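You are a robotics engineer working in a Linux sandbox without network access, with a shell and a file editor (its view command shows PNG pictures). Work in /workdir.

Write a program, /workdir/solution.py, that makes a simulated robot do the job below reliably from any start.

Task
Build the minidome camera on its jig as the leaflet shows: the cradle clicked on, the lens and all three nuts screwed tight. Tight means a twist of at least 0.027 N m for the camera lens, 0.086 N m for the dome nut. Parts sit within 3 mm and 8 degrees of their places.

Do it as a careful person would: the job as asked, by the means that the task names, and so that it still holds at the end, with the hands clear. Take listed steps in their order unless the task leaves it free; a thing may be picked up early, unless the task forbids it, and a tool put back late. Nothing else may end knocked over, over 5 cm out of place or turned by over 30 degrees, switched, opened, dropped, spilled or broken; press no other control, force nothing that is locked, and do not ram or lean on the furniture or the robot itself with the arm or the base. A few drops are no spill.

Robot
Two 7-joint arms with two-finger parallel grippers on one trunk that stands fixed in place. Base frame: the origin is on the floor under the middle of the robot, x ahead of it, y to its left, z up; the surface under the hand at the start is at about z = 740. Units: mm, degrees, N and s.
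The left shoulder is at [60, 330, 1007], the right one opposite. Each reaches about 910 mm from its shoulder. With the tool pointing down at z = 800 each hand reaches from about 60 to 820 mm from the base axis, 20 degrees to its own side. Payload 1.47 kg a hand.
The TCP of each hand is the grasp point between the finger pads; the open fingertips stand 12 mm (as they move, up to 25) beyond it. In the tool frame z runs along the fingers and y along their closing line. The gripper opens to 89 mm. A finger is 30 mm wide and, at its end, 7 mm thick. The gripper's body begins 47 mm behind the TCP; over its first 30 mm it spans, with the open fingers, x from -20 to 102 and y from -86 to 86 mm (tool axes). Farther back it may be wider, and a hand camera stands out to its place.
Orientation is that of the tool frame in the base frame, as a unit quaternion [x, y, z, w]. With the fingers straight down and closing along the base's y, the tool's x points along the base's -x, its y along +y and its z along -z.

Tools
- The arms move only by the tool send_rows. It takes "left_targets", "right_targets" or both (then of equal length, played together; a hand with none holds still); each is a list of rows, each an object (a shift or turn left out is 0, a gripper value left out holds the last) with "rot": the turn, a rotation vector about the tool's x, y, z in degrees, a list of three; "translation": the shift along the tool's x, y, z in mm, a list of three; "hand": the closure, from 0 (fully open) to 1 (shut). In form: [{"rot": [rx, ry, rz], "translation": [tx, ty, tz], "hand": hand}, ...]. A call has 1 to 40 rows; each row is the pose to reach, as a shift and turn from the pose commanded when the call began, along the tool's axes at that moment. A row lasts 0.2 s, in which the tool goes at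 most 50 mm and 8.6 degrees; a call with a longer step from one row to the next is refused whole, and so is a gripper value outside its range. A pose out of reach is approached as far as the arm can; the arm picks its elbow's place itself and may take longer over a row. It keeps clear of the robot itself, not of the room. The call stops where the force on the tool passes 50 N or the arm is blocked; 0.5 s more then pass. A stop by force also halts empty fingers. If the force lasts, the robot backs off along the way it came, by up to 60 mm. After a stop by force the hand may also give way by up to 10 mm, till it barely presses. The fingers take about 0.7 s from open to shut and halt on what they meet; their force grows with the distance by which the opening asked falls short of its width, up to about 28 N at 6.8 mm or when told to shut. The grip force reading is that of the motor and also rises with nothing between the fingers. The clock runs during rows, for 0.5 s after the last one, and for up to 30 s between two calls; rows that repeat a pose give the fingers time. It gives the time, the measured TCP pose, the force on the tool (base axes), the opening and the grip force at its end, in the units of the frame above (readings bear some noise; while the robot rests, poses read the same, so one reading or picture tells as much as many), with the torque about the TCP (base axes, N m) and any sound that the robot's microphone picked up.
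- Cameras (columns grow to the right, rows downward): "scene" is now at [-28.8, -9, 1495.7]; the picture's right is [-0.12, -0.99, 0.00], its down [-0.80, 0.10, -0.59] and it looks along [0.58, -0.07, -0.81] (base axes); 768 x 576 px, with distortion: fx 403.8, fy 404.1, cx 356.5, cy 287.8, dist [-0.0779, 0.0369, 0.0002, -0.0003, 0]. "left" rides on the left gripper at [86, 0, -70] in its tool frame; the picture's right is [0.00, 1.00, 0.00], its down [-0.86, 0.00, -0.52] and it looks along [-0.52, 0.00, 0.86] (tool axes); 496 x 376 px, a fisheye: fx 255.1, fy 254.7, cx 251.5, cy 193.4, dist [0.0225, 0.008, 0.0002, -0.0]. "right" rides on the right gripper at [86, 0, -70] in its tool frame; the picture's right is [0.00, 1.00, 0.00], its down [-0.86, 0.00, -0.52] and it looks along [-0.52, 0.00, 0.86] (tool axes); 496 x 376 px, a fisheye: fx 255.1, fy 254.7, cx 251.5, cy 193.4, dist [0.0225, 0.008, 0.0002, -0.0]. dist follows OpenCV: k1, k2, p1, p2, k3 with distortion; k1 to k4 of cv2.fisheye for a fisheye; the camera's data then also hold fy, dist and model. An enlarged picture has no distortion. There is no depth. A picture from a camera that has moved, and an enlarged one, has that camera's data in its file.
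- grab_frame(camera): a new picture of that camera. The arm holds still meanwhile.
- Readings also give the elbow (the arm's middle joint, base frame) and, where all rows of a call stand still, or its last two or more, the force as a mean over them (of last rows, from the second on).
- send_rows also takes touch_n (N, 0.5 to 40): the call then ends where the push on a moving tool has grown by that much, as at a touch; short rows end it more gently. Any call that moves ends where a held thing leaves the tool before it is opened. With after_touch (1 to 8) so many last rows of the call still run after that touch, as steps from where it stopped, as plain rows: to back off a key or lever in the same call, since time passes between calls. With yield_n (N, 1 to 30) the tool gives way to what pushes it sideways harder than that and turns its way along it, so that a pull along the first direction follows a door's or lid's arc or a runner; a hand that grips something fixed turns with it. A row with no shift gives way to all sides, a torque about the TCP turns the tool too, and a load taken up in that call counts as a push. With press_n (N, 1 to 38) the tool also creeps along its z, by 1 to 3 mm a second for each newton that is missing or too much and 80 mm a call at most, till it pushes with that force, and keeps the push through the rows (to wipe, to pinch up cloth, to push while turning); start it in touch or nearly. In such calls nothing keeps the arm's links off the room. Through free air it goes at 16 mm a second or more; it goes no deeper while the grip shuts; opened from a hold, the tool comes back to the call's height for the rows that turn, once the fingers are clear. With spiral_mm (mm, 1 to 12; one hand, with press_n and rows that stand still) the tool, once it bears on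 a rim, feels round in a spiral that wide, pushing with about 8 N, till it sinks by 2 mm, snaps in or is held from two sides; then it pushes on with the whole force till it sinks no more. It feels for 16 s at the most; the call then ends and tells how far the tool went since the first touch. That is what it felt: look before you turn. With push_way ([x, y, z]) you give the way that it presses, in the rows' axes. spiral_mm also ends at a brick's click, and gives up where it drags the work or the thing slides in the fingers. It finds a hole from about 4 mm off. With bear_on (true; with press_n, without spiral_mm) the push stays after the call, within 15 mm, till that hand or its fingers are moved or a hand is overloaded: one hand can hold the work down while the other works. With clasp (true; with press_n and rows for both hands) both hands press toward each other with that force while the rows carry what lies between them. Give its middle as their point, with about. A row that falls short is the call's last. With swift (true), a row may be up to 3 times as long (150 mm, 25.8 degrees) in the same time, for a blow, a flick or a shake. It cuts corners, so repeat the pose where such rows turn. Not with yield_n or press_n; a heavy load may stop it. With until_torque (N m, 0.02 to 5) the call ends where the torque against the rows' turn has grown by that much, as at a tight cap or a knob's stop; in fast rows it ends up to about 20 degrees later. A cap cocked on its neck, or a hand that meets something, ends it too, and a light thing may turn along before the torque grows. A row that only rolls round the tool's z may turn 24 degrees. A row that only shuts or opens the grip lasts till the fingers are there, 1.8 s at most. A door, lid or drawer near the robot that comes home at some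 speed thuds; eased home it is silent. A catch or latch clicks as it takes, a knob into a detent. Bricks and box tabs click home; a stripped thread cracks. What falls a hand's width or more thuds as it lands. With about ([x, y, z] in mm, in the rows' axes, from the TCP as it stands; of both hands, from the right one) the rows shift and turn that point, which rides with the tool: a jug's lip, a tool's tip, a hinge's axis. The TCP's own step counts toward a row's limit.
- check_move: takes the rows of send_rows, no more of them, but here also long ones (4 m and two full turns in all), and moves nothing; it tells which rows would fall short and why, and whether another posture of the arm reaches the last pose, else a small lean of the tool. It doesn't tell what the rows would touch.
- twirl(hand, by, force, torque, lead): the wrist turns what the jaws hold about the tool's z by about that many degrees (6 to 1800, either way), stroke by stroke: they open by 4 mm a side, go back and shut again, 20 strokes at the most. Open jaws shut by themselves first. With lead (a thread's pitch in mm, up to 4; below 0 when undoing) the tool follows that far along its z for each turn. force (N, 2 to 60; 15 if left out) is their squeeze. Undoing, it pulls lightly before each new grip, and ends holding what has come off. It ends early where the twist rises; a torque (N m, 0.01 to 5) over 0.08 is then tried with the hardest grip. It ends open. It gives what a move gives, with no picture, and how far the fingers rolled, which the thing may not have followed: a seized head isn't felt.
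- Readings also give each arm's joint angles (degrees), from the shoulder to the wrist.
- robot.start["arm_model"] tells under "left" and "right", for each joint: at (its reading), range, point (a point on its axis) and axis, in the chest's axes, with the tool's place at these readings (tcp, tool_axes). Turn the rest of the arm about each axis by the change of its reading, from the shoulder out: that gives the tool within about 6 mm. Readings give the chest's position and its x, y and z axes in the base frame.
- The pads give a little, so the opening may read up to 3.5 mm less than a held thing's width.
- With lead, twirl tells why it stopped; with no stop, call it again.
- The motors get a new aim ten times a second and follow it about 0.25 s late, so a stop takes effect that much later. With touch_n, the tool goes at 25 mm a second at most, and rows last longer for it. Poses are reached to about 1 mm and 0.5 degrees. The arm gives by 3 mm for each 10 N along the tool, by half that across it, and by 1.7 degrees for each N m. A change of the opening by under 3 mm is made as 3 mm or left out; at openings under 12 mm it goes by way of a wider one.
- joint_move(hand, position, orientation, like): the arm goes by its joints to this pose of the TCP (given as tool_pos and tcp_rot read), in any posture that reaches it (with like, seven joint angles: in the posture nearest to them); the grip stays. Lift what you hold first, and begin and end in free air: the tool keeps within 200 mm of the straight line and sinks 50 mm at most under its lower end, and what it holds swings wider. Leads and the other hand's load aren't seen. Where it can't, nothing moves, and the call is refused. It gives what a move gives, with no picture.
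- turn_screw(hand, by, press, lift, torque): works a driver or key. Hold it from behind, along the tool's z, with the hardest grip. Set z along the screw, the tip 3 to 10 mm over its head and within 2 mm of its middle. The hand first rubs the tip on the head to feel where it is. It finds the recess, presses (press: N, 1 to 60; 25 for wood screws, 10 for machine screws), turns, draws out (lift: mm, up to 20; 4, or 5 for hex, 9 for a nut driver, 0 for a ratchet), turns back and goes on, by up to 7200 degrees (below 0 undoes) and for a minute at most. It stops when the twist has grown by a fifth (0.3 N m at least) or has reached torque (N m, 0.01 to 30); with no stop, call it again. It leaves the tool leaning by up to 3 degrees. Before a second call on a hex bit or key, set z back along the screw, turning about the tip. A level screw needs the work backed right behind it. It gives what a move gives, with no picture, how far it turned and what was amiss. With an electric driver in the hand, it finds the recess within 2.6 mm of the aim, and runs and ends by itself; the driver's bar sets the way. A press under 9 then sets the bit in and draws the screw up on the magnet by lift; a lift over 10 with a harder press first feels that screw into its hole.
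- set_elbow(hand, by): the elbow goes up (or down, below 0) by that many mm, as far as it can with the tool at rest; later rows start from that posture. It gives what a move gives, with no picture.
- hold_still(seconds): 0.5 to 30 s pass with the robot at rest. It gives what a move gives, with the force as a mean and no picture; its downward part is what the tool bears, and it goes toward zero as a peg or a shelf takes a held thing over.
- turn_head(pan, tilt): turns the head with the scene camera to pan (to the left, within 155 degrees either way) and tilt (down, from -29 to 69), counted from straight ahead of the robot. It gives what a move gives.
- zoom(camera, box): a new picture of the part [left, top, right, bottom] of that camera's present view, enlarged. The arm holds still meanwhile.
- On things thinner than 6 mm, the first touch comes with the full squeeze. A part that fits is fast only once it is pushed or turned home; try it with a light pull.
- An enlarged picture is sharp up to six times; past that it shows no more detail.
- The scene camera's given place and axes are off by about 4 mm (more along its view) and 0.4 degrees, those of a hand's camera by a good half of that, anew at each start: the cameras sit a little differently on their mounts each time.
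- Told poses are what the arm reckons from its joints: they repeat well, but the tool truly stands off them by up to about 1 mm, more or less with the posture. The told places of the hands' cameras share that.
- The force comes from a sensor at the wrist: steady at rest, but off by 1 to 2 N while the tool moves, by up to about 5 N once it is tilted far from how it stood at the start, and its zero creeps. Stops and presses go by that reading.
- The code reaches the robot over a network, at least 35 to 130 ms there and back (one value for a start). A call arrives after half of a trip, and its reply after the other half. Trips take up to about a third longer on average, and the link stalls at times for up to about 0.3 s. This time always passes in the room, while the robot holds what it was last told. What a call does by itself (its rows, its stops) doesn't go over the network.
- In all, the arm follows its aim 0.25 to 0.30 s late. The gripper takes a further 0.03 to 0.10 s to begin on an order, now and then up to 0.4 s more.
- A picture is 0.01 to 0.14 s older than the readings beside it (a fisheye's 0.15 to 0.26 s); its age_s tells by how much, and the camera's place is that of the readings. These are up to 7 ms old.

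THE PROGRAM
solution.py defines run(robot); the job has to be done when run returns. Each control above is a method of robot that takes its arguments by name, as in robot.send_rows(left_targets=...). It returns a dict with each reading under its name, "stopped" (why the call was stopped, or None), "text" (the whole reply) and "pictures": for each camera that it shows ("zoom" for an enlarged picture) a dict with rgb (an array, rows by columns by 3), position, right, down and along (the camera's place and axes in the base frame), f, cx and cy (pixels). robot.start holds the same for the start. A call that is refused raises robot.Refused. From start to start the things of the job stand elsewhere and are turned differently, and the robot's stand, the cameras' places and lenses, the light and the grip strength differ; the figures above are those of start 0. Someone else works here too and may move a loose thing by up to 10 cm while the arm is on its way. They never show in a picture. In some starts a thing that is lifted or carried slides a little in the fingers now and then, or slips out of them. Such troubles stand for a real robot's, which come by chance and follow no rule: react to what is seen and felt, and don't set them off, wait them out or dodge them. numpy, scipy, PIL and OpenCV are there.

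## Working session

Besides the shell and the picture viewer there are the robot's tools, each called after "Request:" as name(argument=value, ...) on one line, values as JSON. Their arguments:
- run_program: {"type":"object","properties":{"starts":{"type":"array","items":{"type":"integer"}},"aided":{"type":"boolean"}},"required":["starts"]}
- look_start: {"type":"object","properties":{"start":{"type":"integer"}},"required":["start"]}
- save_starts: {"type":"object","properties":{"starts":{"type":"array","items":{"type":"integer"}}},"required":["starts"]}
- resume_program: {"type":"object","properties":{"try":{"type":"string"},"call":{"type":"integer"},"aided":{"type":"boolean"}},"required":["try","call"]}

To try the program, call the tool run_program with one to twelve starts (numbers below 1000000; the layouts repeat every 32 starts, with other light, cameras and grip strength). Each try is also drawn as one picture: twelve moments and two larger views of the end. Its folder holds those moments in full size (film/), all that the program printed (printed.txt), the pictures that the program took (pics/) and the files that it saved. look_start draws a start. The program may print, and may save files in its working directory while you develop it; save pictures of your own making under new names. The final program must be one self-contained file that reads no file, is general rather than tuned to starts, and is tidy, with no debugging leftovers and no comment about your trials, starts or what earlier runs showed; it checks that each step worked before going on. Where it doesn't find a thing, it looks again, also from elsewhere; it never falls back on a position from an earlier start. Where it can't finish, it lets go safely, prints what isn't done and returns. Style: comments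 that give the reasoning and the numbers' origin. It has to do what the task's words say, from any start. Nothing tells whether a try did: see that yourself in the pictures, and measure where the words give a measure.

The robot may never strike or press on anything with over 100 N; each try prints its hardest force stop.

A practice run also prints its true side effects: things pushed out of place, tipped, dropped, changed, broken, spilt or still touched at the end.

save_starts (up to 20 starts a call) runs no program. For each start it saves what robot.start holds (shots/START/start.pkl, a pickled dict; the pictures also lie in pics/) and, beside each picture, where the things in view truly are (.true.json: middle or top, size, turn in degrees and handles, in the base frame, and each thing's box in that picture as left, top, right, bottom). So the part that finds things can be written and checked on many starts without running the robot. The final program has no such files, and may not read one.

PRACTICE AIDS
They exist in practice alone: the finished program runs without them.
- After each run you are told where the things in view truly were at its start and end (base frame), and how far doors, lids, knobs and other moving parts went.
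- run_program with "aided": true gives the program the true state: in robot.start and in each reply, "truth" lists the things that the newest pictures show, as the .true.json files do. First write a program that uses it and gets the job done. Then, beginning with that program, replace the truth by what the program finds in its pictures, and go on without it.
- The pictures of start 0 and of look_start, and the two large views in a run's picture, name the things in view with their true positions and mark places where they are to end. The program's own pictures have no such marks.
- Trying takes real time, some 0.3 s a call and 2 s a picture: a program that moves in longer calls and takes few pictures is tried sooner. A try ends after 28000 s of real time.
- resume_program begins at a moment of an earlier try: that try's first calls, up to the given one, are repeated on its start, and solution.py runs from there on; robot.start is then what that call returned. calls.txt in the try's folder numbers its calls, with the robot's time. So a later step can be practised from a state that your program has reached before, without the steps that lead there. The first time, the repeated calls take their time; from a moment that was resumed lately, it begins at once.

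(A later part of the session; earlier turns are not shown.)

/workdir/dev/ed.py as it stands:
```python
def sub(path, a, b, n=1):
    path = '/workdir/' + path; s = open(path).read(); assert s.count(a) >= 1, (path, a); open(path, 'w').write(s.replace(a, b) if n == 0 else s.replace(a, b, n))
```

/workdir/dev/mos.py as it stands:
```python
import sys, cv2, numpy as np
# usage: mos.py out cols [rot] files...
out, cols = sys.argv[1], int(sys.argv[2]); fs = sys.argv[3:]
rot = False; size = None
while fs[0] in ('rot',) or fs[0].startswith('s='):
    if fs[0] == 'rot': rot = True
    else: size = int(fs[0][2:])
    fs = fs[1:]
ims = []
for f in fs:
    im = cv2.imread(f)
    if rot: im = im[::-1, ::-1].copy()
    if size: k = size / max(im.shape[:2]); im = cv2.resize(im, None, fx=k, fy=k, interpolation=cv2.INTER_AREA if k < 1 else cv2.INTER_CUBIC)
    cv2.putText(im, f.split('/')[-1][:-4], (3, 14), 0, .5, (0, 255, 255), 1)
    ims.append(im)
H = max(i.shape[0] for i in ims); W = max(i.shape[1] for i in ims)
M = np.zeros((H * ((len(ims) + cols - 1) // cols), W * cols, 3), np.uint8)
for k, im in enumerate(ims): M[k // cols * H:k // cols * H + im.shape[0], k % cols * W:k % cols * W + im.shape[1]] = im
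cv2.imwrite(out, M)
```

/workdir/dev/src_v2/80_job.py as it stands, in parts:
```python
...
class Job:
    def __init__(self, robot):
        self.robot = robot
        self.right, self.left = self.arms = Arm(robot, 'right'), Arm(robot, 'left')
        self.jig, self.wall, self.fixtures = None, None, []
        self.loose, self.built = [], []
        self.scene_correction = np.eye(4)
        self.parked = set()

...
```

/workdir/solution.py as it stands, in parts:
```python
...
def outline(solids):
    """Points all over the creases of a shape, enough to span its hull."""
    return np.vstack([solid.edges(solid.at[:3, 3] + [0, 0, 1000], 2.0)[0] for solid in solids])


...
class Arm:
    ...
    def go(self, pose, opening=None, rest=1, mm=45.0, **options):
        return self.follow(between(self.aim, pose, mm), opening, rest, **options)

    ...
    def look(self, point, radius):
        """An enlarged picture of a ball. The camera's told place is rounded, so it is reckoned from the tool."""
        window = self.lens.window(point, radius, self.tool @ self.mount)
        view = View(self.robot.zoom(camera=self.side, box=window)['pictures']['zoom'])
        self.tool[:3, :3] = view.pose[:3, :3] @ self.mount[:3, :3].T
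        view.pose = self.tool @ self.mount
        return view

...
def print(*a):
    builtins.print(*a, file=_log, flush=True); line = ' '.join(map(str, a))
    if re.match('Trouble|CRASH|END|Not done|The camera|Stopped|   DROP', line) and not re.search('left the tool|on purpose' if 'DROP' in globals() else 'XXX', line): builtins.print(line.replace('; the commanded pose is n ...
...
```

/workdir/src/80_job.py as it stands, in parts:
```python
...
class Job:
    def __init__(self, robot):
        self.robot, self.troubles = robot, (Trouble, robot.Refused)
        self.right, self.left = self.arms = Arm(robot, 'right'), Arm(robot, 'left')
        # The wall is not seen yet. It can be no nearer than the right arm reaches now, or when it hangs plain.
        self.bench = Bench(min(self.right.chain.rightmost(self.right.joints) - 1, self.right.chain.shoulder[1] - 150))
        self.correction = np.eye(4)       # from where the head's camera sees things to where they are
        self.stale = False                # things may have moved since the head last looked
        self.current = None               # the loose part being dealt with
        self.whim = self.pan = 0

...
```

```bash
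cd /workdir; cat dev/build.py; python3 dev/build.py; awk 'length>120' solution.py | wc -l; python3 -m pyflakes solution.py 2>&1 | head; grep -n -i -E "\b(start [0-9]|trial|tried|earlier|run [0-9]|debug|seen in|so far|turned out|in practice|measured|found that)" solution.py | cut -c1-170; sed -n 1,60p src/30_parts.py
```

```text
import sys, glob, os
os.chdir(os.path.dirname(os.path.abspath(__file__)) + '/..')
text = ''.join(open(f).read() for f in sorted(glob.glob('src/[0-9]*.py'))).rstrip('\n') + '\n'
for f in sys.argv[1:]: text += '\n\n' + open(f).read()
compile(text, 'solution.py', 'exec')
open('solution.py', 'w').write(text); print(text.count('\n'), 'lines')
2199 lines
0
python3.13: No module named pyflakes
143:        for earlier, corner, later in zip(before, self.profile, after):
144:            come, go = corner - earlier, later - corner
230:# ---------------------------------------------------------------- the parts, as measured (mm)
1263:# Tried every way up, a shape can reach 0.55 on other things.
1314:        while FAINT < share < PLAIN:      # a fit mends a few degrees at most, so the attitudes next to it are tried
1366:        it is tried leaning; a loose part is tried every way up, at all the heights where it may rest.
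1435:            for kind, seen in sightings.items():
# ---------------------------------------------------------------- the parts, as measured (mm)
# A part's origin is the middle of its underside. Assembled, its x axis points away from the gland.

THIRDS = (0, 120, 240)
PINS = ((15, 15), (-6, -15))
STUD_CIRCLE, STUD_TOP = 54.0, 31.5


def radial(radius, angle):
    return turn(z=angle) @ shift(radius)


def tube(inner, outer, bottom, top, at=None):
    return Solid([(inner, bottom), (outer, bottom), (outer, top), (inner, top)], at)


def spot(radius, height, at=None):
    """A flat round mark."""
    return rod(radius, height - 0.02, height, at)


def peg(radius, bottom, top, tip, taper, at):
    return Solid([(0, bottom), (radius, bottom), (radius, top - taper), (tip, top), (0, top)], at)


class Kind:
    """One sort of part: its shape, how the fingers take it, and where it sits above the jig's top.

    period is the turn after which it looks the same (0 if it is round). width is what the fingers close on, with
    their tips at the height tip, aside and across from its middle; ways are the hand's turns that fit its sides.
    seat is the height of its underside when it is home. Above that, it first meets what takes it at guide, is let
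    go at drop where the fingers can go no lower, and rests at proud until it is clicked or screwed home.
    """

    def __init__(self, name, solids, period, width, tip, seat, guide, ways=range(0, 360, 15), aside=0.0,
                 across=(0.0,), drop=0.0, proud=0.0, thread=None, bulk=None, below=None):
        self.name, self.solids, self.period, self.seat, self.guide = name, solids, period, seat, guide
        self.width, self.tip, self.ways, self.aside, self.across = width, tip, ways, aside, across
        self.drop, self.proud, self.thread, self.bulk = drop, proud, thread, bulk or solids
        self.below, self.points = below or width, outline(self.bulk)
        self.height, self.radius = self.points[:, 2].max(), np.hypot(*self.points[:, :2].T).max()
        grid = np.mgrid[-self.radius:self.radius:2, -self.radius:self.radius:2, 0.9:self.height:2].reshape(3, -1).T
        self.filling = grid[inside_any(solids, grid)]

    def showing(self, angle):
        """What shows of a turn about the part's own axis."""
        return wrapped(angle, self.period) if self.period else 0.0

    def span(self, hold):
        """What the fingers close on from a pose in the part's frame; they may take it end to end, or from below."""
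        return self.height if abs(hold[2, 1]) > 0.7 else self.below if hold[2, 2] > 0 else self.width


# free: degrees that a part can be turned blindly, a little short of its stop. torque: the twist to reach, in N m.
# stiffness: how fast the twist may grow, in N m a degree. swings: how far the hand may turn each way, the best first.
Thread = namedtuple('Thread', 'free torque stiffness swings')
SIDES = (0, 90, 180, 270)

# The jig's origin is the middle of its four screws, on its top.
PEGS = [(x, side * y) for side in (1, -1) for x, y in ((49.65, 13.6), (21.65, 41.6), (-16.55, 51.9), (-40.15, 38.3))]
```

```bash
cd /workdir; sed -n 78,140p src/30_parts.py; head -20 solution.py
```

```text
            period=0, width=7.5, tip=0.4, seat=12, guide=3.5, across=(37, -37), drop=2.5)
# The board is too thin for its edges and is taken by its plug.
BOARD = Kind('camera board', [
    box(42, 42, 0, 2), box(14, 14, 2, 12, chamfer=1.3), box(4.5, 18, 2, 7, shift(-18.5, 3)),
    box(12, 5, 2, 3, shift(-1.9, 17.7)), box(5, 12, 2, 3, shift(17.8, 0)), box(8, 5, 2, 3, shift(8.2, -17.7)),
    *[spot(2.8, 2.3, shift(*at)) for at in PINS]],
    period=360, width=14, tip=5.8, seat=12, guide=7.1, ways=(0, 180), aside=1.5, drop=2.0, below=42)
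CRADLE = Kind('sensor cradle', [
    box(24, 24, 0, 10),
    Solid([(0, 10), (14.8, 10), (14.8, 19), (13.57, 19), (12.36, 17.8), (12.36, 12.2), (0, 12.2)], square=True)],
    period=90, width=29.6, tip=7.5, seat=14, guide=10, ways=SIDES, proud=1.3)
BLOCK = Kind('sensor block', [
    box(24, 24, 0, 14.9), box(5, 5, 14.9, 15.2),
    Solid([(6.23, 14.9), (8.48, 14.9), (8.48, 19.9), (7.04, 19.9), (6.23, 19.05)])],
    period=90, width=24, tip=7.8, seat=26.2, guide=6.8, ways=SIDES)
# The lens has three turns to go, onto a hard stop. Tight is 0.027 N m; the wrist's sensor alone scatters by that much.
LENS = Kind('camera lens', [Solid([(0, 0), (5.2, 0), (5.9, 0.7), (5.9, 3.8), (8, 3.8), (8, 16.4), (7.3, 17.7),
                                   (5.8, 17.7), (0, 17.7)])],
            period=0, width=16, tip=5.5, seat=42.3, guide=3.8, proud=1.8, thread=Thread(950, 0.09, 0.02, (60, 37, 25)))
INFRARED = Kind('infrared ring', [
    tube(9.1, 19.95, 0, 7.95), *[spot(2.1, 8.5, radial(16.27, angle)) for angle in range(0, 360, 30)]],
    period=30, width=39.9, tip=1.5, seat=41.1, guide=19)
# The hood is soft. Squeezed by 0.3 to 2 mm it is held and still fits over the lens.
HOOD = Kind('lens hood', [Solid([(8.63, 0), (12.47, 0), (12.47, 10.9), (9.45, 10.9), (8.63, 10.1)])],
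            period=0, width=24.9, tip=2.0, seat=49.1, guide=11, drop=2.5)
# The clear dome gives no edges to rely on, but it is in the way, and it is what the fingers take.
COVER = Kind('dome cover', [
    Solid([(32.3, 0), (42, 0), (42, 6), (26.8, 12), (26.7, 12), (26.7, 6)]),
    *[tube(2.93, 9, 0, 5.9, radial(STUD_CIRCLE, angle)) for angle in THIRDS],
    *[box(9, 16, 0, 5.9, radial(45, angle)) for angle in THIRDS]],
    period=120, width=58.8, tip=13.5, seat=16, guide=15.5,
    bulk=[*[rod(*step) for step in ((42, 0, 7), (37, 7, 9), (33, 9, 11), (29.4, 11, 37), (27, 37, 46), (21, 46, 55.5))],
          *[rod(9, 0, 5.9, radial(STUD_CIRCLE - 5, angle), core=(5, 0)) for angle in THIRDS]])
# A nut has almost six turns to go and then squeezes the seal. Tight is 0.086 N m; the fingers slip at 0.15 to 0.2.
NUT = Kind('dome nut', [Solid([(3.52, 0), (6, 0), (6, 3.9), (8.5, 3.9), (8.5, 14), (2.82, 14), (2.82, 0.8)])],
           period=0, width=17, tip=6.5, seat=21.9, guide=9.6, proud=4.5, thread=Thread(2000, 0.14, 0.003, (50, 37, 25)))

ORDER = (BASE, SEAL, BOARD, CRADLE, BLOCK, LENS, INFRARED, HOOD, COVER, NUT, NUT, NUT)      # the leaflet's steps
SITS_ON = {SEAL: BASE, BOARD: BASE, CRADLE: BOARD, BLOCK: CRADLE, LENS: BLOCK, INFRARED: LENS, HOOD: LENS,
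           COVER: BASE, NUT: BASE}
# The yaws and leans in which the odd-shaped parts come to rest when they topple.
TOPPLED = {COVER: ((53, 60, 67), (116,)), BOARD: (SIDES, (90, 148))}
CLOSED = BASE.solids + moved(COVER.solids, shift(z=COVER.seat))      # the base with the cover on it
# The dome on it, a half ball on a drum. It mirrors edges of all sorts, so what lies behind it counts as hidden.
DOME = [Solid([(0, 27), (30, 27), *polar(30, np.arange(0, 90, 15)).T + (0, 42.1), (0, 72.1)])]


def fingers(opening):
    """The two fingertips in the tool frame: a 2 mm pad on a slightly larger plate."""
    solids = []
    for side in (1, -1):
        at = shift(0, side * opening / 2, tip_depth(opening)) @ turn(x=-90 * side)
        solids += [rod(3.4, 0, 2.05, shift(z=-21.1) @ at, core=(11.4, 15.6)),
                   rod(4.3, 2.05, 7.05, shift(z=-20.7) @ at, core=(11.65, 15.7))]
    return solids


def knuckles(opening):
    """What else of the gripper can hide things from the hand camera."""
    tip, half = tip_depth(opening), opening / 2
    return [box(56, 104, -90, -47),
            *[box(20, 6.5, tip - 50, tip - 9, shift(0, side * (half + 10.4))) for side in (1, -1)],
            *[box(24, 34, tip - 70, tip - 39, shift(0, side * (half + 17))) for side in (1, -1)]]
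import contextlib
import copy
import itertools
from collections import namedtuple

import cv2
import numpy as np
from scipy import ndimage
from scipy.cluster.vq import vq
from scipy.spatial.distance import cdist
from scipy.spatial.transform import Rotation


# ---------------------------------------------------------------- poses (4 x 4 matrices, mm and degrees)

def shift(x=0.0, y=0.0, z=0.0):
    pose = np.eye(4)
    pose[:3, 3] = x, y, z
    return pose
```

```bash
cd /workdir; python3 - <<'E'
exec(open('dev/ed.py').read())
sub('src/10_geom.py', 'import contextlib\n', '''"""Builds the minidome camera on its jig, in the leaflet's order.

The head's camera maps the bench and tells the parts apart by colour and outline. As it is off by up to 2 cm, each part
is then sighted with the hand's camera, by fitting the edges of its shape to the picture: on the way down to it, in
the fingers together with what takes it (so that the camera's own error drops out), and again when it has been let go.
Parts are felt into their seats, the cradle is pressed until it snaps, and the lens and the nuts are turned until the
wrist reads well over the twist that is asked. After any trouble the hands are freed, the bench is looked over again
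and the step is begun anew.

The sizes of the parts and of the fingers are read off enlarged pictures; the robot's figures are from its description.
"""
import contextlib
''')
sub('src/80_job.py', '''        self.robot, self.troubles = robot, (Trouble, robot.Refused)
''', '''        self.robot = robot
        # A picture with nothing to go on can make the sums fail; that, too, calls for another look.
        self.troubles = (Trouble, robot.Refused, ValueError, IndexError, cv2.error)
''')
E
python3 dev/build.py; awk 'length>120' solution.py | wc -l; python3 - <<'E'
import ast,re
src=open('/workdir/solution.py').read(); t=ast.parse(src)
names=[n.name for n in ast.walk(t) if isinstance(n,(ast.FunctionDef,ast.ClassDef))]+[x.id for n in t.body if isinstance(n,ast.Assign) for tt in n.targets for x in ast.walk(tt) if isinstance(x,ast.Name)]
for n in set(names):
    if len(re.findall(r'\b'+n+r'\b',src))<2: print('unused',n)
print([l for l in src.split('\n') if 'open(' in l or 'imwrite' in l or 'truth' in l])
E
cp solution.py /tmp/final_a.py
```

```text
2212 lines
0
['        # A part that seems to hover over the bench or the jig, or to be sunk in, in truth lies on it.']
```

Request:
run_program(starts=[16,17,18,19,20])

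```text
start 16: the program ran to its end; ended at 1059 s after 640 calls; force stops 0; side effects: none; picture: runs/051_start16/film.png
truly, at the start (base frame, mm): dome base middle [508.0, 132.0, 756.0], turned 125.0 degrees; blue sealing ring middle [748.0, 151.0, 754.0], turned -90.0 degrees; camera board middle [772.0, -3.0, 746.0], turned -155.0 degrees; sensor block middle [659.0, 177.0, 750.0], turned 156.0 degrees; infrared ring middle [462.0, -50.0, 744.0], turned 18.0 degrees; lens hood middle [759.0, -446.0, 745.0], turned -67.0 degrees; dome cover middle [673.0, -334.0, 768.0], turned 130.0 degrees; sensor cradle middle [533.0, 254.0, 749.0], turned -44.0 degrees; camera lens middle [441.0, -410.0, 749.0], turned 20.0 degrees; dome nut middle [693.0, -445.0, 747.0], turned 170.0 degrees; dome nut middle [779.0, -149.0, 747.0], turned -29.0 degrees; dome nut middle [459.0, -263.0, 747.0], turned 160.0 degrees
truly, at the end (base frame, mm): dome base middle [650.0, -39.0, 768.0], turned -91.0 degrees; blue sealing ring middle [648.0, -38.0, 766.0], turned -91.0 degrees; camera board middle [648.0, -39.0, 770.0], turned -92.0 degrees; sensor block middle [648.0, -39.0, 788.0], turned 176.0 degrees; infrared ring middle [648.0, -38.0, 797.0], turned -1.0 degrees; lens hood middle [647.0, -39.0, 807.0], turned -43.0 degrees; dome cover middle [643.0, -47.0, 795.0], turned 149.0 degrees; sensor cradle middle [648.0, -39.0, 776.0], turned -92.0 degrees; camera lens middle [648.0, -39.0, 803.0], turned -159.0 degrees; dome nut middle [702.0, -39.0, 781.0], turned 39.0 degrees; dome nut middle [622.0, 8.0, 781.0], turned 5.0 degrees; dome nut middle [620.0, -85.0, 781.0], turned 131.0 degrees
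Trouble: the camera lens is not where it was
The camera is built. N m: camera lens 0.140, dome nut 0.196, dome nut 0.165, dome nut 0.156

start 17: the program ran to its end; ended at 1166 s after 738 calls; force stops 0; side effects: none; picture: runs/051_start17/film.png
truly, at the start (base frame, mm): dome base middle [603.0, 213.0, 756.0], turned -176.0 degrees; blue sealing ring middle [748.0, 151.0, 754.0], turned -90.0 degrees; camera board middle [672.0, 32.0, 758.0], turned -11.0 degrees; sensor block middle [438.0, -38.0, 750.0], turned -138.0 degrees; infrared ring middle [534.0, -75.0, 744.0], turned -163.0 degrees; lens hood middle [595.0, -356.0, 745.0], turned 157.0 degrees; dome cover middle [712.0, -157.0, 768.0], turned -37.0 degrees; sensor cradle middle [371.0, 38.0, 749.0], turned -148.0 degrees; camera lens middle [487.0, -184.0, 749.0], turned -31.0 degrees; dome nut middle [656.0, -334.0, 747.0], turned 74.0 degrees; dome nut middle [668.0, -441.0, 747.0], turned 106.0 degrees; dome nut middle [787.0, -310.0, 747.0], turned 62.0 degrees
truly, at the end (base frame, mm): dome base middle [650.0, -39.0, 768.0], turned -91.0 degrees; blue sealing ring middle [647.0, -39.0, 766.0], turned -90.0 degrees; camera board middle [648.0, -39.0, 770.0], turned -91.0 degrees; sensor block middle [648.0, -39.0, 788.0], turned 178.0 degrees; infrared ring middle [649.0, -39.0, 797.0], turned -148.0 degrees; lens hood middle [648.0, -40.0, 807.0], turned -167.0 degrees; dome cover middle [643.0, -29.0, 795.0], turned 29.0 degrees; sensor cradle middle [648.0, -39.0, 776.0], turned 179.0 degrees; camera lens middle [648.0, -39.0, 803.0], turned -19.0 degrees; dome nut middle [702.0, -39.0, 781.0], turned -75.0 degrees; dome nut middle [622.0, 8.0, 781.0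], turned 101.0 degrees; dome nut middle [621.0, -85.0, 781.0], turned 52.0 degrees
Trouble: the lens hood is not where it was
The camera is built. N m: camera lens 0.150, dome nut 0.136, dome nut 0.180, dome nut 0.149

start 18: the program ran to its end; ended at 1100 s after 643 calls; force stops 0; side effects: none; picture: runs/051_start18/film.png
truly, at the start (base frame, mm): dome base middle [459.0, -23.0, 756.0], turned -35.0 degrees; blue sealing ring middle [748.0, 151.0, 754.0], turned -90.0 degrees; camera board middle [653.0, 99.0, 746.0], turned -76.0 degrees; sensor block middle [650.0, 231.0, 750.0], turned -86.0 degrees; infrared ring middle [722.0, -364.0, 744.0], turned -52.0 degrees; lens hood middle [505.0, -381.0, 745.0], turned -156.0 degrees; dome cover middle [694.0, -231.0, 768.0], turned 163.0 degrees; sensor cradle middle [370.0, 298.0, 749.0], turned 151.0 degrees; camera lens middle [763.0, -59.0, 749.0], turned 12.0 degrees; dome nut middle [482.0, -302.0, 747.0], turned 27.0 degrees; dome nut middle [649.0, -406.0, 747.0], turned -69.0 degrees; dome nut middle [619.0, -134.0, 747.0], turned -178.0 degrees
truly, at the end (base frame, mm): dome base middle [650.0, -39.0, 768.0], turned -91.0 degrees; blue sealing ring middle [647.0, -39.0, 766.0], turned -91.0 degrees; camera board middle [648.0, -39.0, 770.0], turned -92.0 degrees; sensor block middle [648.0, -39.0, 788.0], turned -94.0 degrees; infrared ring middle [648.0, -39.0, 797.0], turned -30.0 degrees; lens hood middle [648.0, -39.0, 807.0], turned -123.0 degrees; dome cover middle [643.0, -47.0, 795.0], turned 149.0 degrees; sensor cradle middle [648.0, -39.0, 776.0], turned 88.0 degrees; camera lens middle [648.0, -39.0, 803.0], turned 23.0 degrees; dome nut middle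 [621.0, -85.0, 781.0], turned -64.0 degrees; dome nut middle [702.0, -39.0, 781.0], turned 88.0 degrees; dome nut middle [622.0, 8.0, 781.0], turned 150.0 degrees
Trouble: it found no way there; nothing moved
Trouble: the dome nut is not where it was
The camera is built. N m: camera lens 0.171, dome nut 0.149, dome nut 0.132, dome nut 0.146

start 19: the program ran to its end; ended at 1196 s after 749 calls; force stops 0; side effects: none; picture: runs/051_start19/film.png
truly, at the start (base frame, mm): dome base middle [488.0, 56.0, 756.0], turned 78.0 degrees; blue sealing ring middle [748.0, 151.0, 754.0], turned -90.0 degrees; camera board middle [725.0, 26.0, 758.0], turned 153.0 degrees; sensor block middle [593.0, 225.0, 750.0], turned -157.0 degrees; infrared ring middle [468.0, -334.0, 744.0], turned 84.0 degrees; lens hood middle [736.0, -407.0, 745.0], turned 120.0 degrees; dome cover middle [597.0, -217.0, 768.0], turned -160.0 degrees; sensor cradle middle [524.0, 203.0, 749.0], turned -143.0 degrees; camera lens middle [507.0, -78.0, 749.0], turned 14.0 degrees; dome nut middle [383.0, -184.0, 747.0], turned 62.0 degrees; dome nut middle [782.0, -458.0, 747.0], turned -7.0 degrees; dome nut middle [447.0, -210.0, 747.0], turned 169.0 degrees; yellow network plug middle [661.0, 426.0, 746.0], turned -90.0 degrees
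truly, at the end (base frame, mm): dome base middle [650.0, -39.0, 768.0], turned -91.0 degrees; blue sealing ring middle [648.0, -40.0, 766.0], turned -90.0 degrees; camera board middle [648.0, -39.0, 770.0], turned -92.0 degrees; sensor block middle [648.0, -39.0, 788.0], turned 177.0 degrees; infrared ring middle [649.0, -39.0, 797.0], turned 119.0 degrees; lens hood middle [648.0, -39.0, 807.0], turned 119.0 degrees; dome cover middle [643.0, -47.0, 795.0], turned 149.0 degrees; sensor cradle middle [648.0, -39.0, 776.0], turned 178.0 degrees; camera lens middle [648.0, -39.0, 803.0], turned 12.0 degrees; dome nut middle [622.0, 8.0, 781.0], turned 89.0 degrees; dome nut middle [702.0, -39.0, 781.0], turned -75.0 degrees; dome nut middle [621.0, -85.0, 781.0], turned 140.0 degrees
Trouble: no way to take the camera board
Trouble: the sensor cradle is not where it was
The camera is built. N m: camera lens 0.140, dome nut 0.149, dome nut 0.140, dome nut 0.137

start 20: the program ran to its end; ended at 1445 s after 864 calls; force stops 0; side effects: none; picture: runs/051_start20/film.png
truly, at the start (base frame, mm): dome base middle [607.0, 172.0, 756.0], turned 6.0 degrees; blue sealing ring middle [798.0, 151.0, 754.0], turned -90.0 degrees; camera board middle [712.0, -27.0, 759.0], turned 24.0 degrees; sensor block middle [609.0, 302.0, 750.0], turned -170.0 degrees; infrared ring middle [807.0, -261.0, 744.0], turned -14.0 degrees; lens hood middle [669.0, -218.0, 745.0], turned -99.0 degrees; dome cover middle [497.0, -77.0, 768.0], turned -42.0 degrees; sensor cradle middle [462.0, 127.0, 749.0], turned -150.0 degrees; camera lens middle [689.0, -385.0, 749.0], turned 154.0 degrees; dome nut middle [750.0, -187.0, 747.0], turned -28.0 degrees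; dome nut middle [639.0, -145.0, 747.0], turned 157.0 degrees; dome nut middle [671.0, -277.0, 747.0], turned 74.0 degrees
truly, at the end (base frame, mm): dome base middle [700.0, -39.0, 768.0], turned -91.0 degrees; blue sealing ring middle [699.0, -38.0, 766.0], turned -70.0 degrees; camera board middle [698.0, -39.0, 770.0], turned -92.0 degrees; sensor block middle [697.0, -39.0, 788.0], turned 178.0 degrees; infrared ring middle [697.0, -39.0, 797.0], turned -1.0 degrees; lens hood middle [697.0, -39.0, 807.0], turned -55.0 degrees; dome cover middle [709.0, -38.0, 795.0], turned -91.0 degrees; sensor cradle middle [698.0, -39.0, 776.0], turned 178.0 degrees; camera lens middle [697.0, -39.0, 803.0], turned -174.0 degrees; dome nut middle [672.0, 8.0, 781.0], turned 13.0 degrees; dome nut middle [671.0, -85.0, 781.0], turned 67.0 degrees; dome nut middle [752.0, -39.0, 781.0], turned -60.0 degrees
Trouble: stopped in row 16 (right hand): the held thing left the tool; the commanded pose is now the measured one
Trouble: the lens hood is not in the fingers as it was taken
Trouble: stopped in row 2 (right hand): the held thing left the tool; the commanded pose is now the measured one
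The camera is built. N m: camera lens 0.140, dome nut 0.146, dome nut 0.140, dome nut 0.137
```

```bash
cd /workdir; ls runs/051_start20 runs/051_start20/film; python3 -c "
from PIL import Image
print(Image.open('runs/051_start20/film.png').size)"
```

```text
runs/051_start20:
calls.txt
film
film.png
pics
printed.txt
solution.py

runs/051_start20/film:
00_0s.png
01_46s.png
02_95s.png
03_135s.png
04_250s.png
05_346s.png
06_527s.png
07_705s.png
08_877s.png
09_1043s.png
10_1283s.png
11_1445s.png
(1280, 1000)
```

View /workdir/runs/051_start20/film.png

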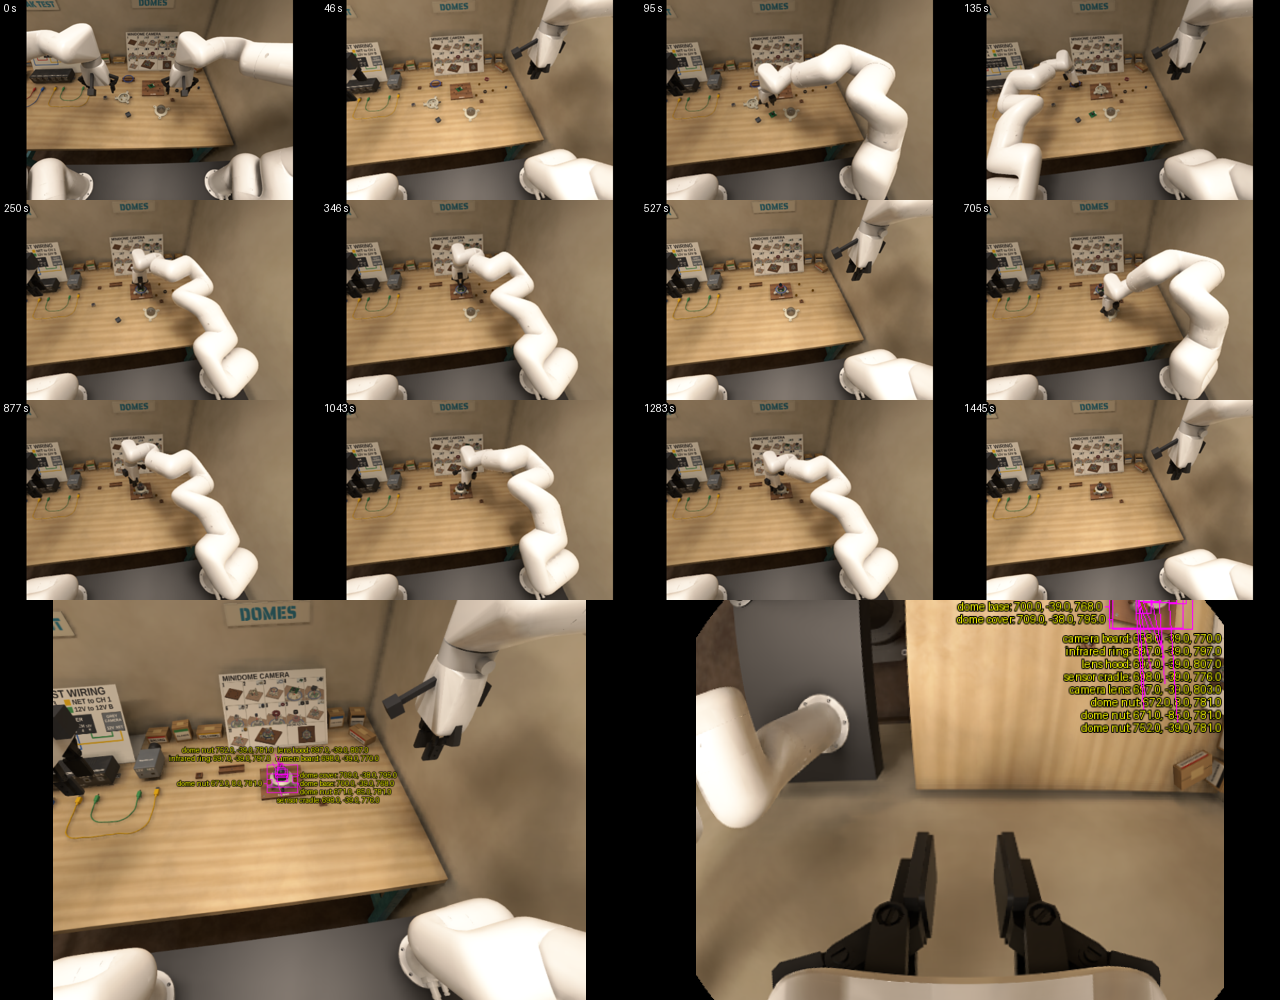

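Request:
run_program(starts=[21,22,23,24,25])

```text
start 21: the program ran to its end; ended at 1078 s after 665 calls; force stops 0; side effects: none; picture: runs/052_start21/film.png
truly, at the start (base frame, mm): dome base middle [478.0, -34.0, 756.0], turned 88.0 degrees; blue sealing ring middle [748.0, 151.0, 754.0], turned -90.0 degrees; camera board middle [656.0, -15.0, 758.0], turned -16.0 degrees; sensor block middle [405.0, 219.0, 750.0], turned -64.0 degrees; infrared ring middle [666.0, -421.0, 744.0], turned -77.0 degrees; lens hood middle [466.0, -287.0, 745.0], turned -8.0 degrees; dome cover middle [710.0, -289.0, 768.0], turned 180.0 degrees; sensor cradle middle [575.0, 228.0, 749.0], turned 175.0 degrees; camera lens middle [407.0, -151.0, 749.0], turned -85.0 degrees; dome nut middle [445.0, -131.0, 747.0], turned 47.0 degrees; dome nut middle [743.0, -149.0, 747.0], turned 134.0 degrees; dome nut middle [569.0, -233.0, 747.0], turned 163.0 degrees; yellow network plug middle [662.0, 426.0, 746.0], turned -90.0 degrees
truly, at the end (base frame, mm): dome base middle [650.0, -39.0, 768.0], turned -90.0 degrees; blue sealing ring middle [648.0, -39.0, 766.0], turned -89.0 degrees; camera board middle [649.0, -39.0, 770.0], turned -91.0 degrees; sensor block middle [649.0, -39.0, 788.0], turned -92.0 degrees; infrared ring middle [649.0, -39.0, 797.0], turned -90.0 degrees; lens hood middle [649.0, -39.0, 807.0], turned 21.0 degrees; dome cover middle [643.0, -47.0, 795.0], turned 150.0 degrees; sensor cradle middle [649.0, -39.0, 776.0], turned 179.0 degrees; camera lens middle [649.0, -39.0, 803.0], turned -89.0 degrees; dome nut middle [622.0, 8.0, 781.0], turned 53.0 degrees; dome nut middle [621.0, -86.0, 781.0], turned 173.0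 degrees; dome nut middle [702.0, -40.0, 781.0], turned 13.0 degrees
The camera is built. N m: camera lens 0.149, dome nut 0.143, dome nut 0.158, dome nut 0.129

start 22: the program ran to its end; ended at 1012 s after 590 calls; force stops 0; side effects: none; picture: runs/052_start22/film.png
truly, at the start (base frame, mm): dome base middle [461.0, 305.0, 756.0], turned 97.0 degrees; blue sealing ring middle [748.0, 151.0, 754.0], turned -90.0 degrees; camera board middle [733.0, 65.0, 746.0], turned -7.0 degrees; sensor block middle [528.0, -6.0, 750.0], turned 98.0 degrees; infrared ring middle [796.0, -144.0, 744.0], turned -83.0 degrees; lens hood middle [526.0, -133.0, 745.0], turned 119.0 degrees; dome cover middle [685.0, -216.0, 768.0], turned 165.0 degrees; sensor cradle middle [411.0, 34.0, 749.0], turned 122.0 degrees; camera lens middle [542.0, 60.0, 749.0], turned -18.0 degrees; dome nut middle [487.0, -324.0, 747.0], turned -35.0 degrees; dome nut middle [458.0, -152.0, 747.0], turned -154.0 degrees; dome nut middle [608.0, -323.0, 747.0], turned 65.0 degrees; yellow network plug middle [661.0, 426.0, 746.0], turned -90.0 degrees
truly, at the end (base frame, mm): dome base middle [650.0, -39.0, 768.0], turned -91.0 degrees; blue sealing ring middle [648.0, -40.0, 766.0], turned -91.0 degrees; camera board middle [647.0, -39.0, 770.0], turned -91.0 degrees; sensor block middle [647.0, -39.0, 788.0], turned 89.0 degrees; infrared ring middle [647.0, -40.0, 797.0], turned -58.0 degrees; lens hood middle [647.0, -39.0, 807.0], turned 118.0 degrees; dome cover middle [642.0, -47.0, 795.0], turned 149.0 degrees; sensor cradle middle [647.0, -39.0, 776.0], turned 89.0 degrees; camera lens middle [647.0, -39.0, 803.0], turned -34.0 degrees; dome nut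 middle [702.0, -39.0, 781.0], turned -176.0 degrees; dome nut middle [621.0, -85.0, 781.0], turned 158.0 degrees; dome nut middle [622.0, 8.0, 781.0], turned 126.0 degrees
The camera is built. N m: camera lens 0.160, dome nut 0.166, dome nut 0.190, dome nut 0.164

start 23: the program ran to its end; ended at 1121 s after 664 calls; force stops 0; side effects: none; picture: runs/052_start23/film.png
truly, at the start (base frame, mm): dome base middle [540.0, 239.0, 756.0], turned 69.0 degrees; blue sealing ring middle [748.0, 151.0, 754.0], turned -90.0 degrees; camera board middle [744.0, 40.0, 754.0], turned 60.0 degrees; sensor block middle [505.0, 64.0, 750.0], turned 30.0 degrees; infrared ring middle [678.0, -326.0, 744.0], turned -81.0 degrees; lens hood middle [502.0, -113.0, 745.0], turned -34.0 degrees; dome cover middle [742.0, -157.0, 768.0], turned -24.0 degrees; sensor cradle middle [668.0, 148.0, 749.0], turned 69.0 degrees; camera lens middle [730.0, -295.0, 749.0], turned 77.0 degrees; dome nut middle [820.0, -314.0, 747.0], turned 10.0 degrees; dome nut middle [515.0, -254.0, 747.0], turned -89.0 degrees; dome nut middle [635.0, -171.0, 747.0], turned 123.0 degrees
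truly, at the end (base frame, mm): dome base middle [650.0, -39.0, 768.0], turned -91.0 degrees; blue sealing ring middle [648.0, -39.0, 766.0], turned -91.0 degrees; camera board middle [648.0, -39.0, 770.0], turned -92.0 degrees; sensor block middle [648.0, -39.0, 788.0], turned -3.0 degrees; infrared ring middle [648.0, -38.0, 797.0], turned -60.0 degrees; lens hood middle [649.0, -39.0, 807.0], turned -34.0 degrees; dome cover middle [643.0, -29.0, 795.0], turned 29.0 degrees; sensor cradle middle [648.0, -39.0, 776.0], turned 88.0 degrees; camera lens middle [648.0, -39.0, 803.0], turned 104.0 degrees; dome nut middle [622.0, 8.0, 781.0], turned 60.0 degrees; dome nut middle [702.0, -40.0, 781.0], turned -147.0 degrees; dome nut middle [620.0, -85.0, 781.0], turned 100.0 degrees
Trouble: the dome nut does not go in
The camera is built. N m: camera lens 0.100, dome nut 0.168, dome nut 0.128, dome nut 0.178

start 24: the program ran to its end; ended at 1227 s after 682 calls; force stops 0; side effects: none; picture: runs/052_start24/film.png
truly, at the start (base frame, mm): dome base middle [596.0, 126.0, 756.0], turned 83.0 degrees; blue sealing ring middle [748.0, 151.0, 754.0], turned -90.0 degrees; camera board middle [732.0, 28.0, 757.0], turned 90.0 degrees; sensor block middle [742.0, 358.0, 750.0], turned 162.0 degrees; infrared ring middle [797.0, -123.0, 744.0], turned -28.0 degrees; lens hood middle [458.0, -332.0, 745.0], turned 48.0 degrees; dome cover middle [671.0, -254.0, 768.0], turned -154.0 degrees; sensor cradle middle [413.0, 145.0, 749.0], turned 166.0 degrees; camera lens middle [532.0, -63.0, 749.0], turned -102.0 degrees; dome nut middle [527.0, -274.0, 747.0], turned 78.0 degrees; dome nut middle [604.0, -370.0, 747.0], turned 86.0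 degrees; dome nut middle [538.0, -101.0, 747.0], turned -158.0 degrees
truly, at the end (base frame, mm): dome base middle [650.0, -39.0, 768.0], turned -91.0 degrees; blue sealing ring middle [647.0, -39.0, 766.0], turned -91.0 degrees; camera board middle [647.0, -39.0, 770.0], turned -91.0 degrees; sensor block middle [647.0, -39.0, 788.0], turned 179.0 degrees; infrared ring middle [647.0, -39.0, 797.0], turned -28.0 degrees; lens hood middle [647.0, -39.0, 807.0], turned 76.0 degrees; dome cover middle [658.0, -38.0, 795.0], turned -91.0 degrees; sensor cradle middle [647.0, -39.0, 776.0], turned 90.0 degrees; camera lens middle [647.0, -39.0, 803.0], turned -148.0 degrees; dome nut middle [702.0, -40.0, 781.0], turned -59.0 degrees; dome nut middle [621.0, 8.0, 781.0], turned 140.0 degrees; dome nut middle [620.0, -86.0, 781.0], turned -175.0 degrees
The camera is built. N m: camera lens 0.160, dome nut 0.148, dome nut 0.151, dome nut 0.160

start 25: the program ran to its end; ended at 972 s after 582 calls; force stops 0; side effects: none; picture: runs/052_start25/film.png
truly, at the start (base frame, mm): dome base middle [487.0, 111.0, 756.0], turned -50.0 degrees; blue sealing ring middle [748.0, 151.0, 754.0], turned -90.0 degrees; camera board middle [653.0, 264.0, 746.0], turned 60.0 degrees; sensor block middle [687.0, 76.0, 750.0], turned 123.0 degrees; infrared ring middle [482.0, -59.0, 744.0], turned -27.0 degrees; lens hood middle [411.0, -103.0, 745.0], turned 149.0 degrees; dome cover middle [675.0, -253.0, 768.0], turned -74.0 degrees; sensor cradle middle [450.0, 360.0, 749.0], turned -36.0 degrees; camera lens middle [772.0, -123.0, 749.0], turned -48.0 degrees; dome nut middle [784.0, 5.0, 747.0], turned 152.0 degrees; dome nut middle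 [791.0, -39.0, 747.0], turned 35.0 degrees; dome nut middle [493.0, -289.0, 747.0], turned -171.0 degrees; yellow network plug middle [661.0, 426.0, 746.0], turned -90.0 degrees; green power plug middle [660.0, 491.0, 746.0], turned -90.0 degrees
truly, at the end (base frame, mm): dome base middle [650.0, -39.0, 768.0], turned -91.0 degrees; blue sealing ring middle [648.0, -39.0, 766.0], turned -90.0 degrees; camera board middle [648.0, -39.0, 770.0], turned -92.0 degrees; sensor block middle [648.0, -38.0, 788.0], turned 87.0 degrees; infrared ring middle [648.0, -38.0, 797.0], turned -30.0 degrees; lens hood middle [648.0, -38.0, 807.0], turned 149.0 degrees; dome cover middle [659.0, -38.0, 795.0], turned -91.0 degrees; sensor cradle middle [648.0, -39.0, 776.0], turned -92.0 degrees; camera lens middle [648.0, -38.0, 803.0], turned -52.0 degrees; dome nut middle [702.0, -39.0, 781.0], turned -30.0 degrees; dome nut middle [622.0, 8.0, 781.0], turned -102.0 degrees; dome nut middle [620.0, -85.0, 781.0], turned -173.0 degrees
The camera is built. N m: camera lens 0.119, dome nut 0.157, dome nut 0.152, dome nut 0.140
```

```bash
cd /workdir; cmp solution.py /tmp/final_a.py && echo same; fs=""; for d in runs/051_start* runs/052_start*; do fs="$fs $(ls $d/pics/*_zoom.png | sort -V | tail -1)"; done; echo $fs; python3 dev/mos.py pics/a.png 5 s=330 $fs; head -c 600 runs/052_start23/calls.txt | head -3; cat runs/052_start23/printed.txt
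```

```text
same
runs/051_start16/pics/692_zoom.png runs/051_start17/pics/791_zoom.png runs/051_start18/pics/694_zoom.png runs/051_start19/pics/801_zoom.png runs/051_start20/pics/918_zoom.png runs/052_start21/pics/717_zoom.png runs/052_start22/pics/641_zoom.png runs/052_start23/pics/716_zoom.png runs/052_start24/pics/731_zoom.png runs/052_start25/pics/633_zoom.png
1 5.3 s joint_move
2 7.7 s joint_move
3 8.9 s turn_head
Trouble: the dome nut does not go in
The camera is built. N m: camera lens 0.100, dome nut 0.168, dome nut 0.128, dome nut 0.178
```

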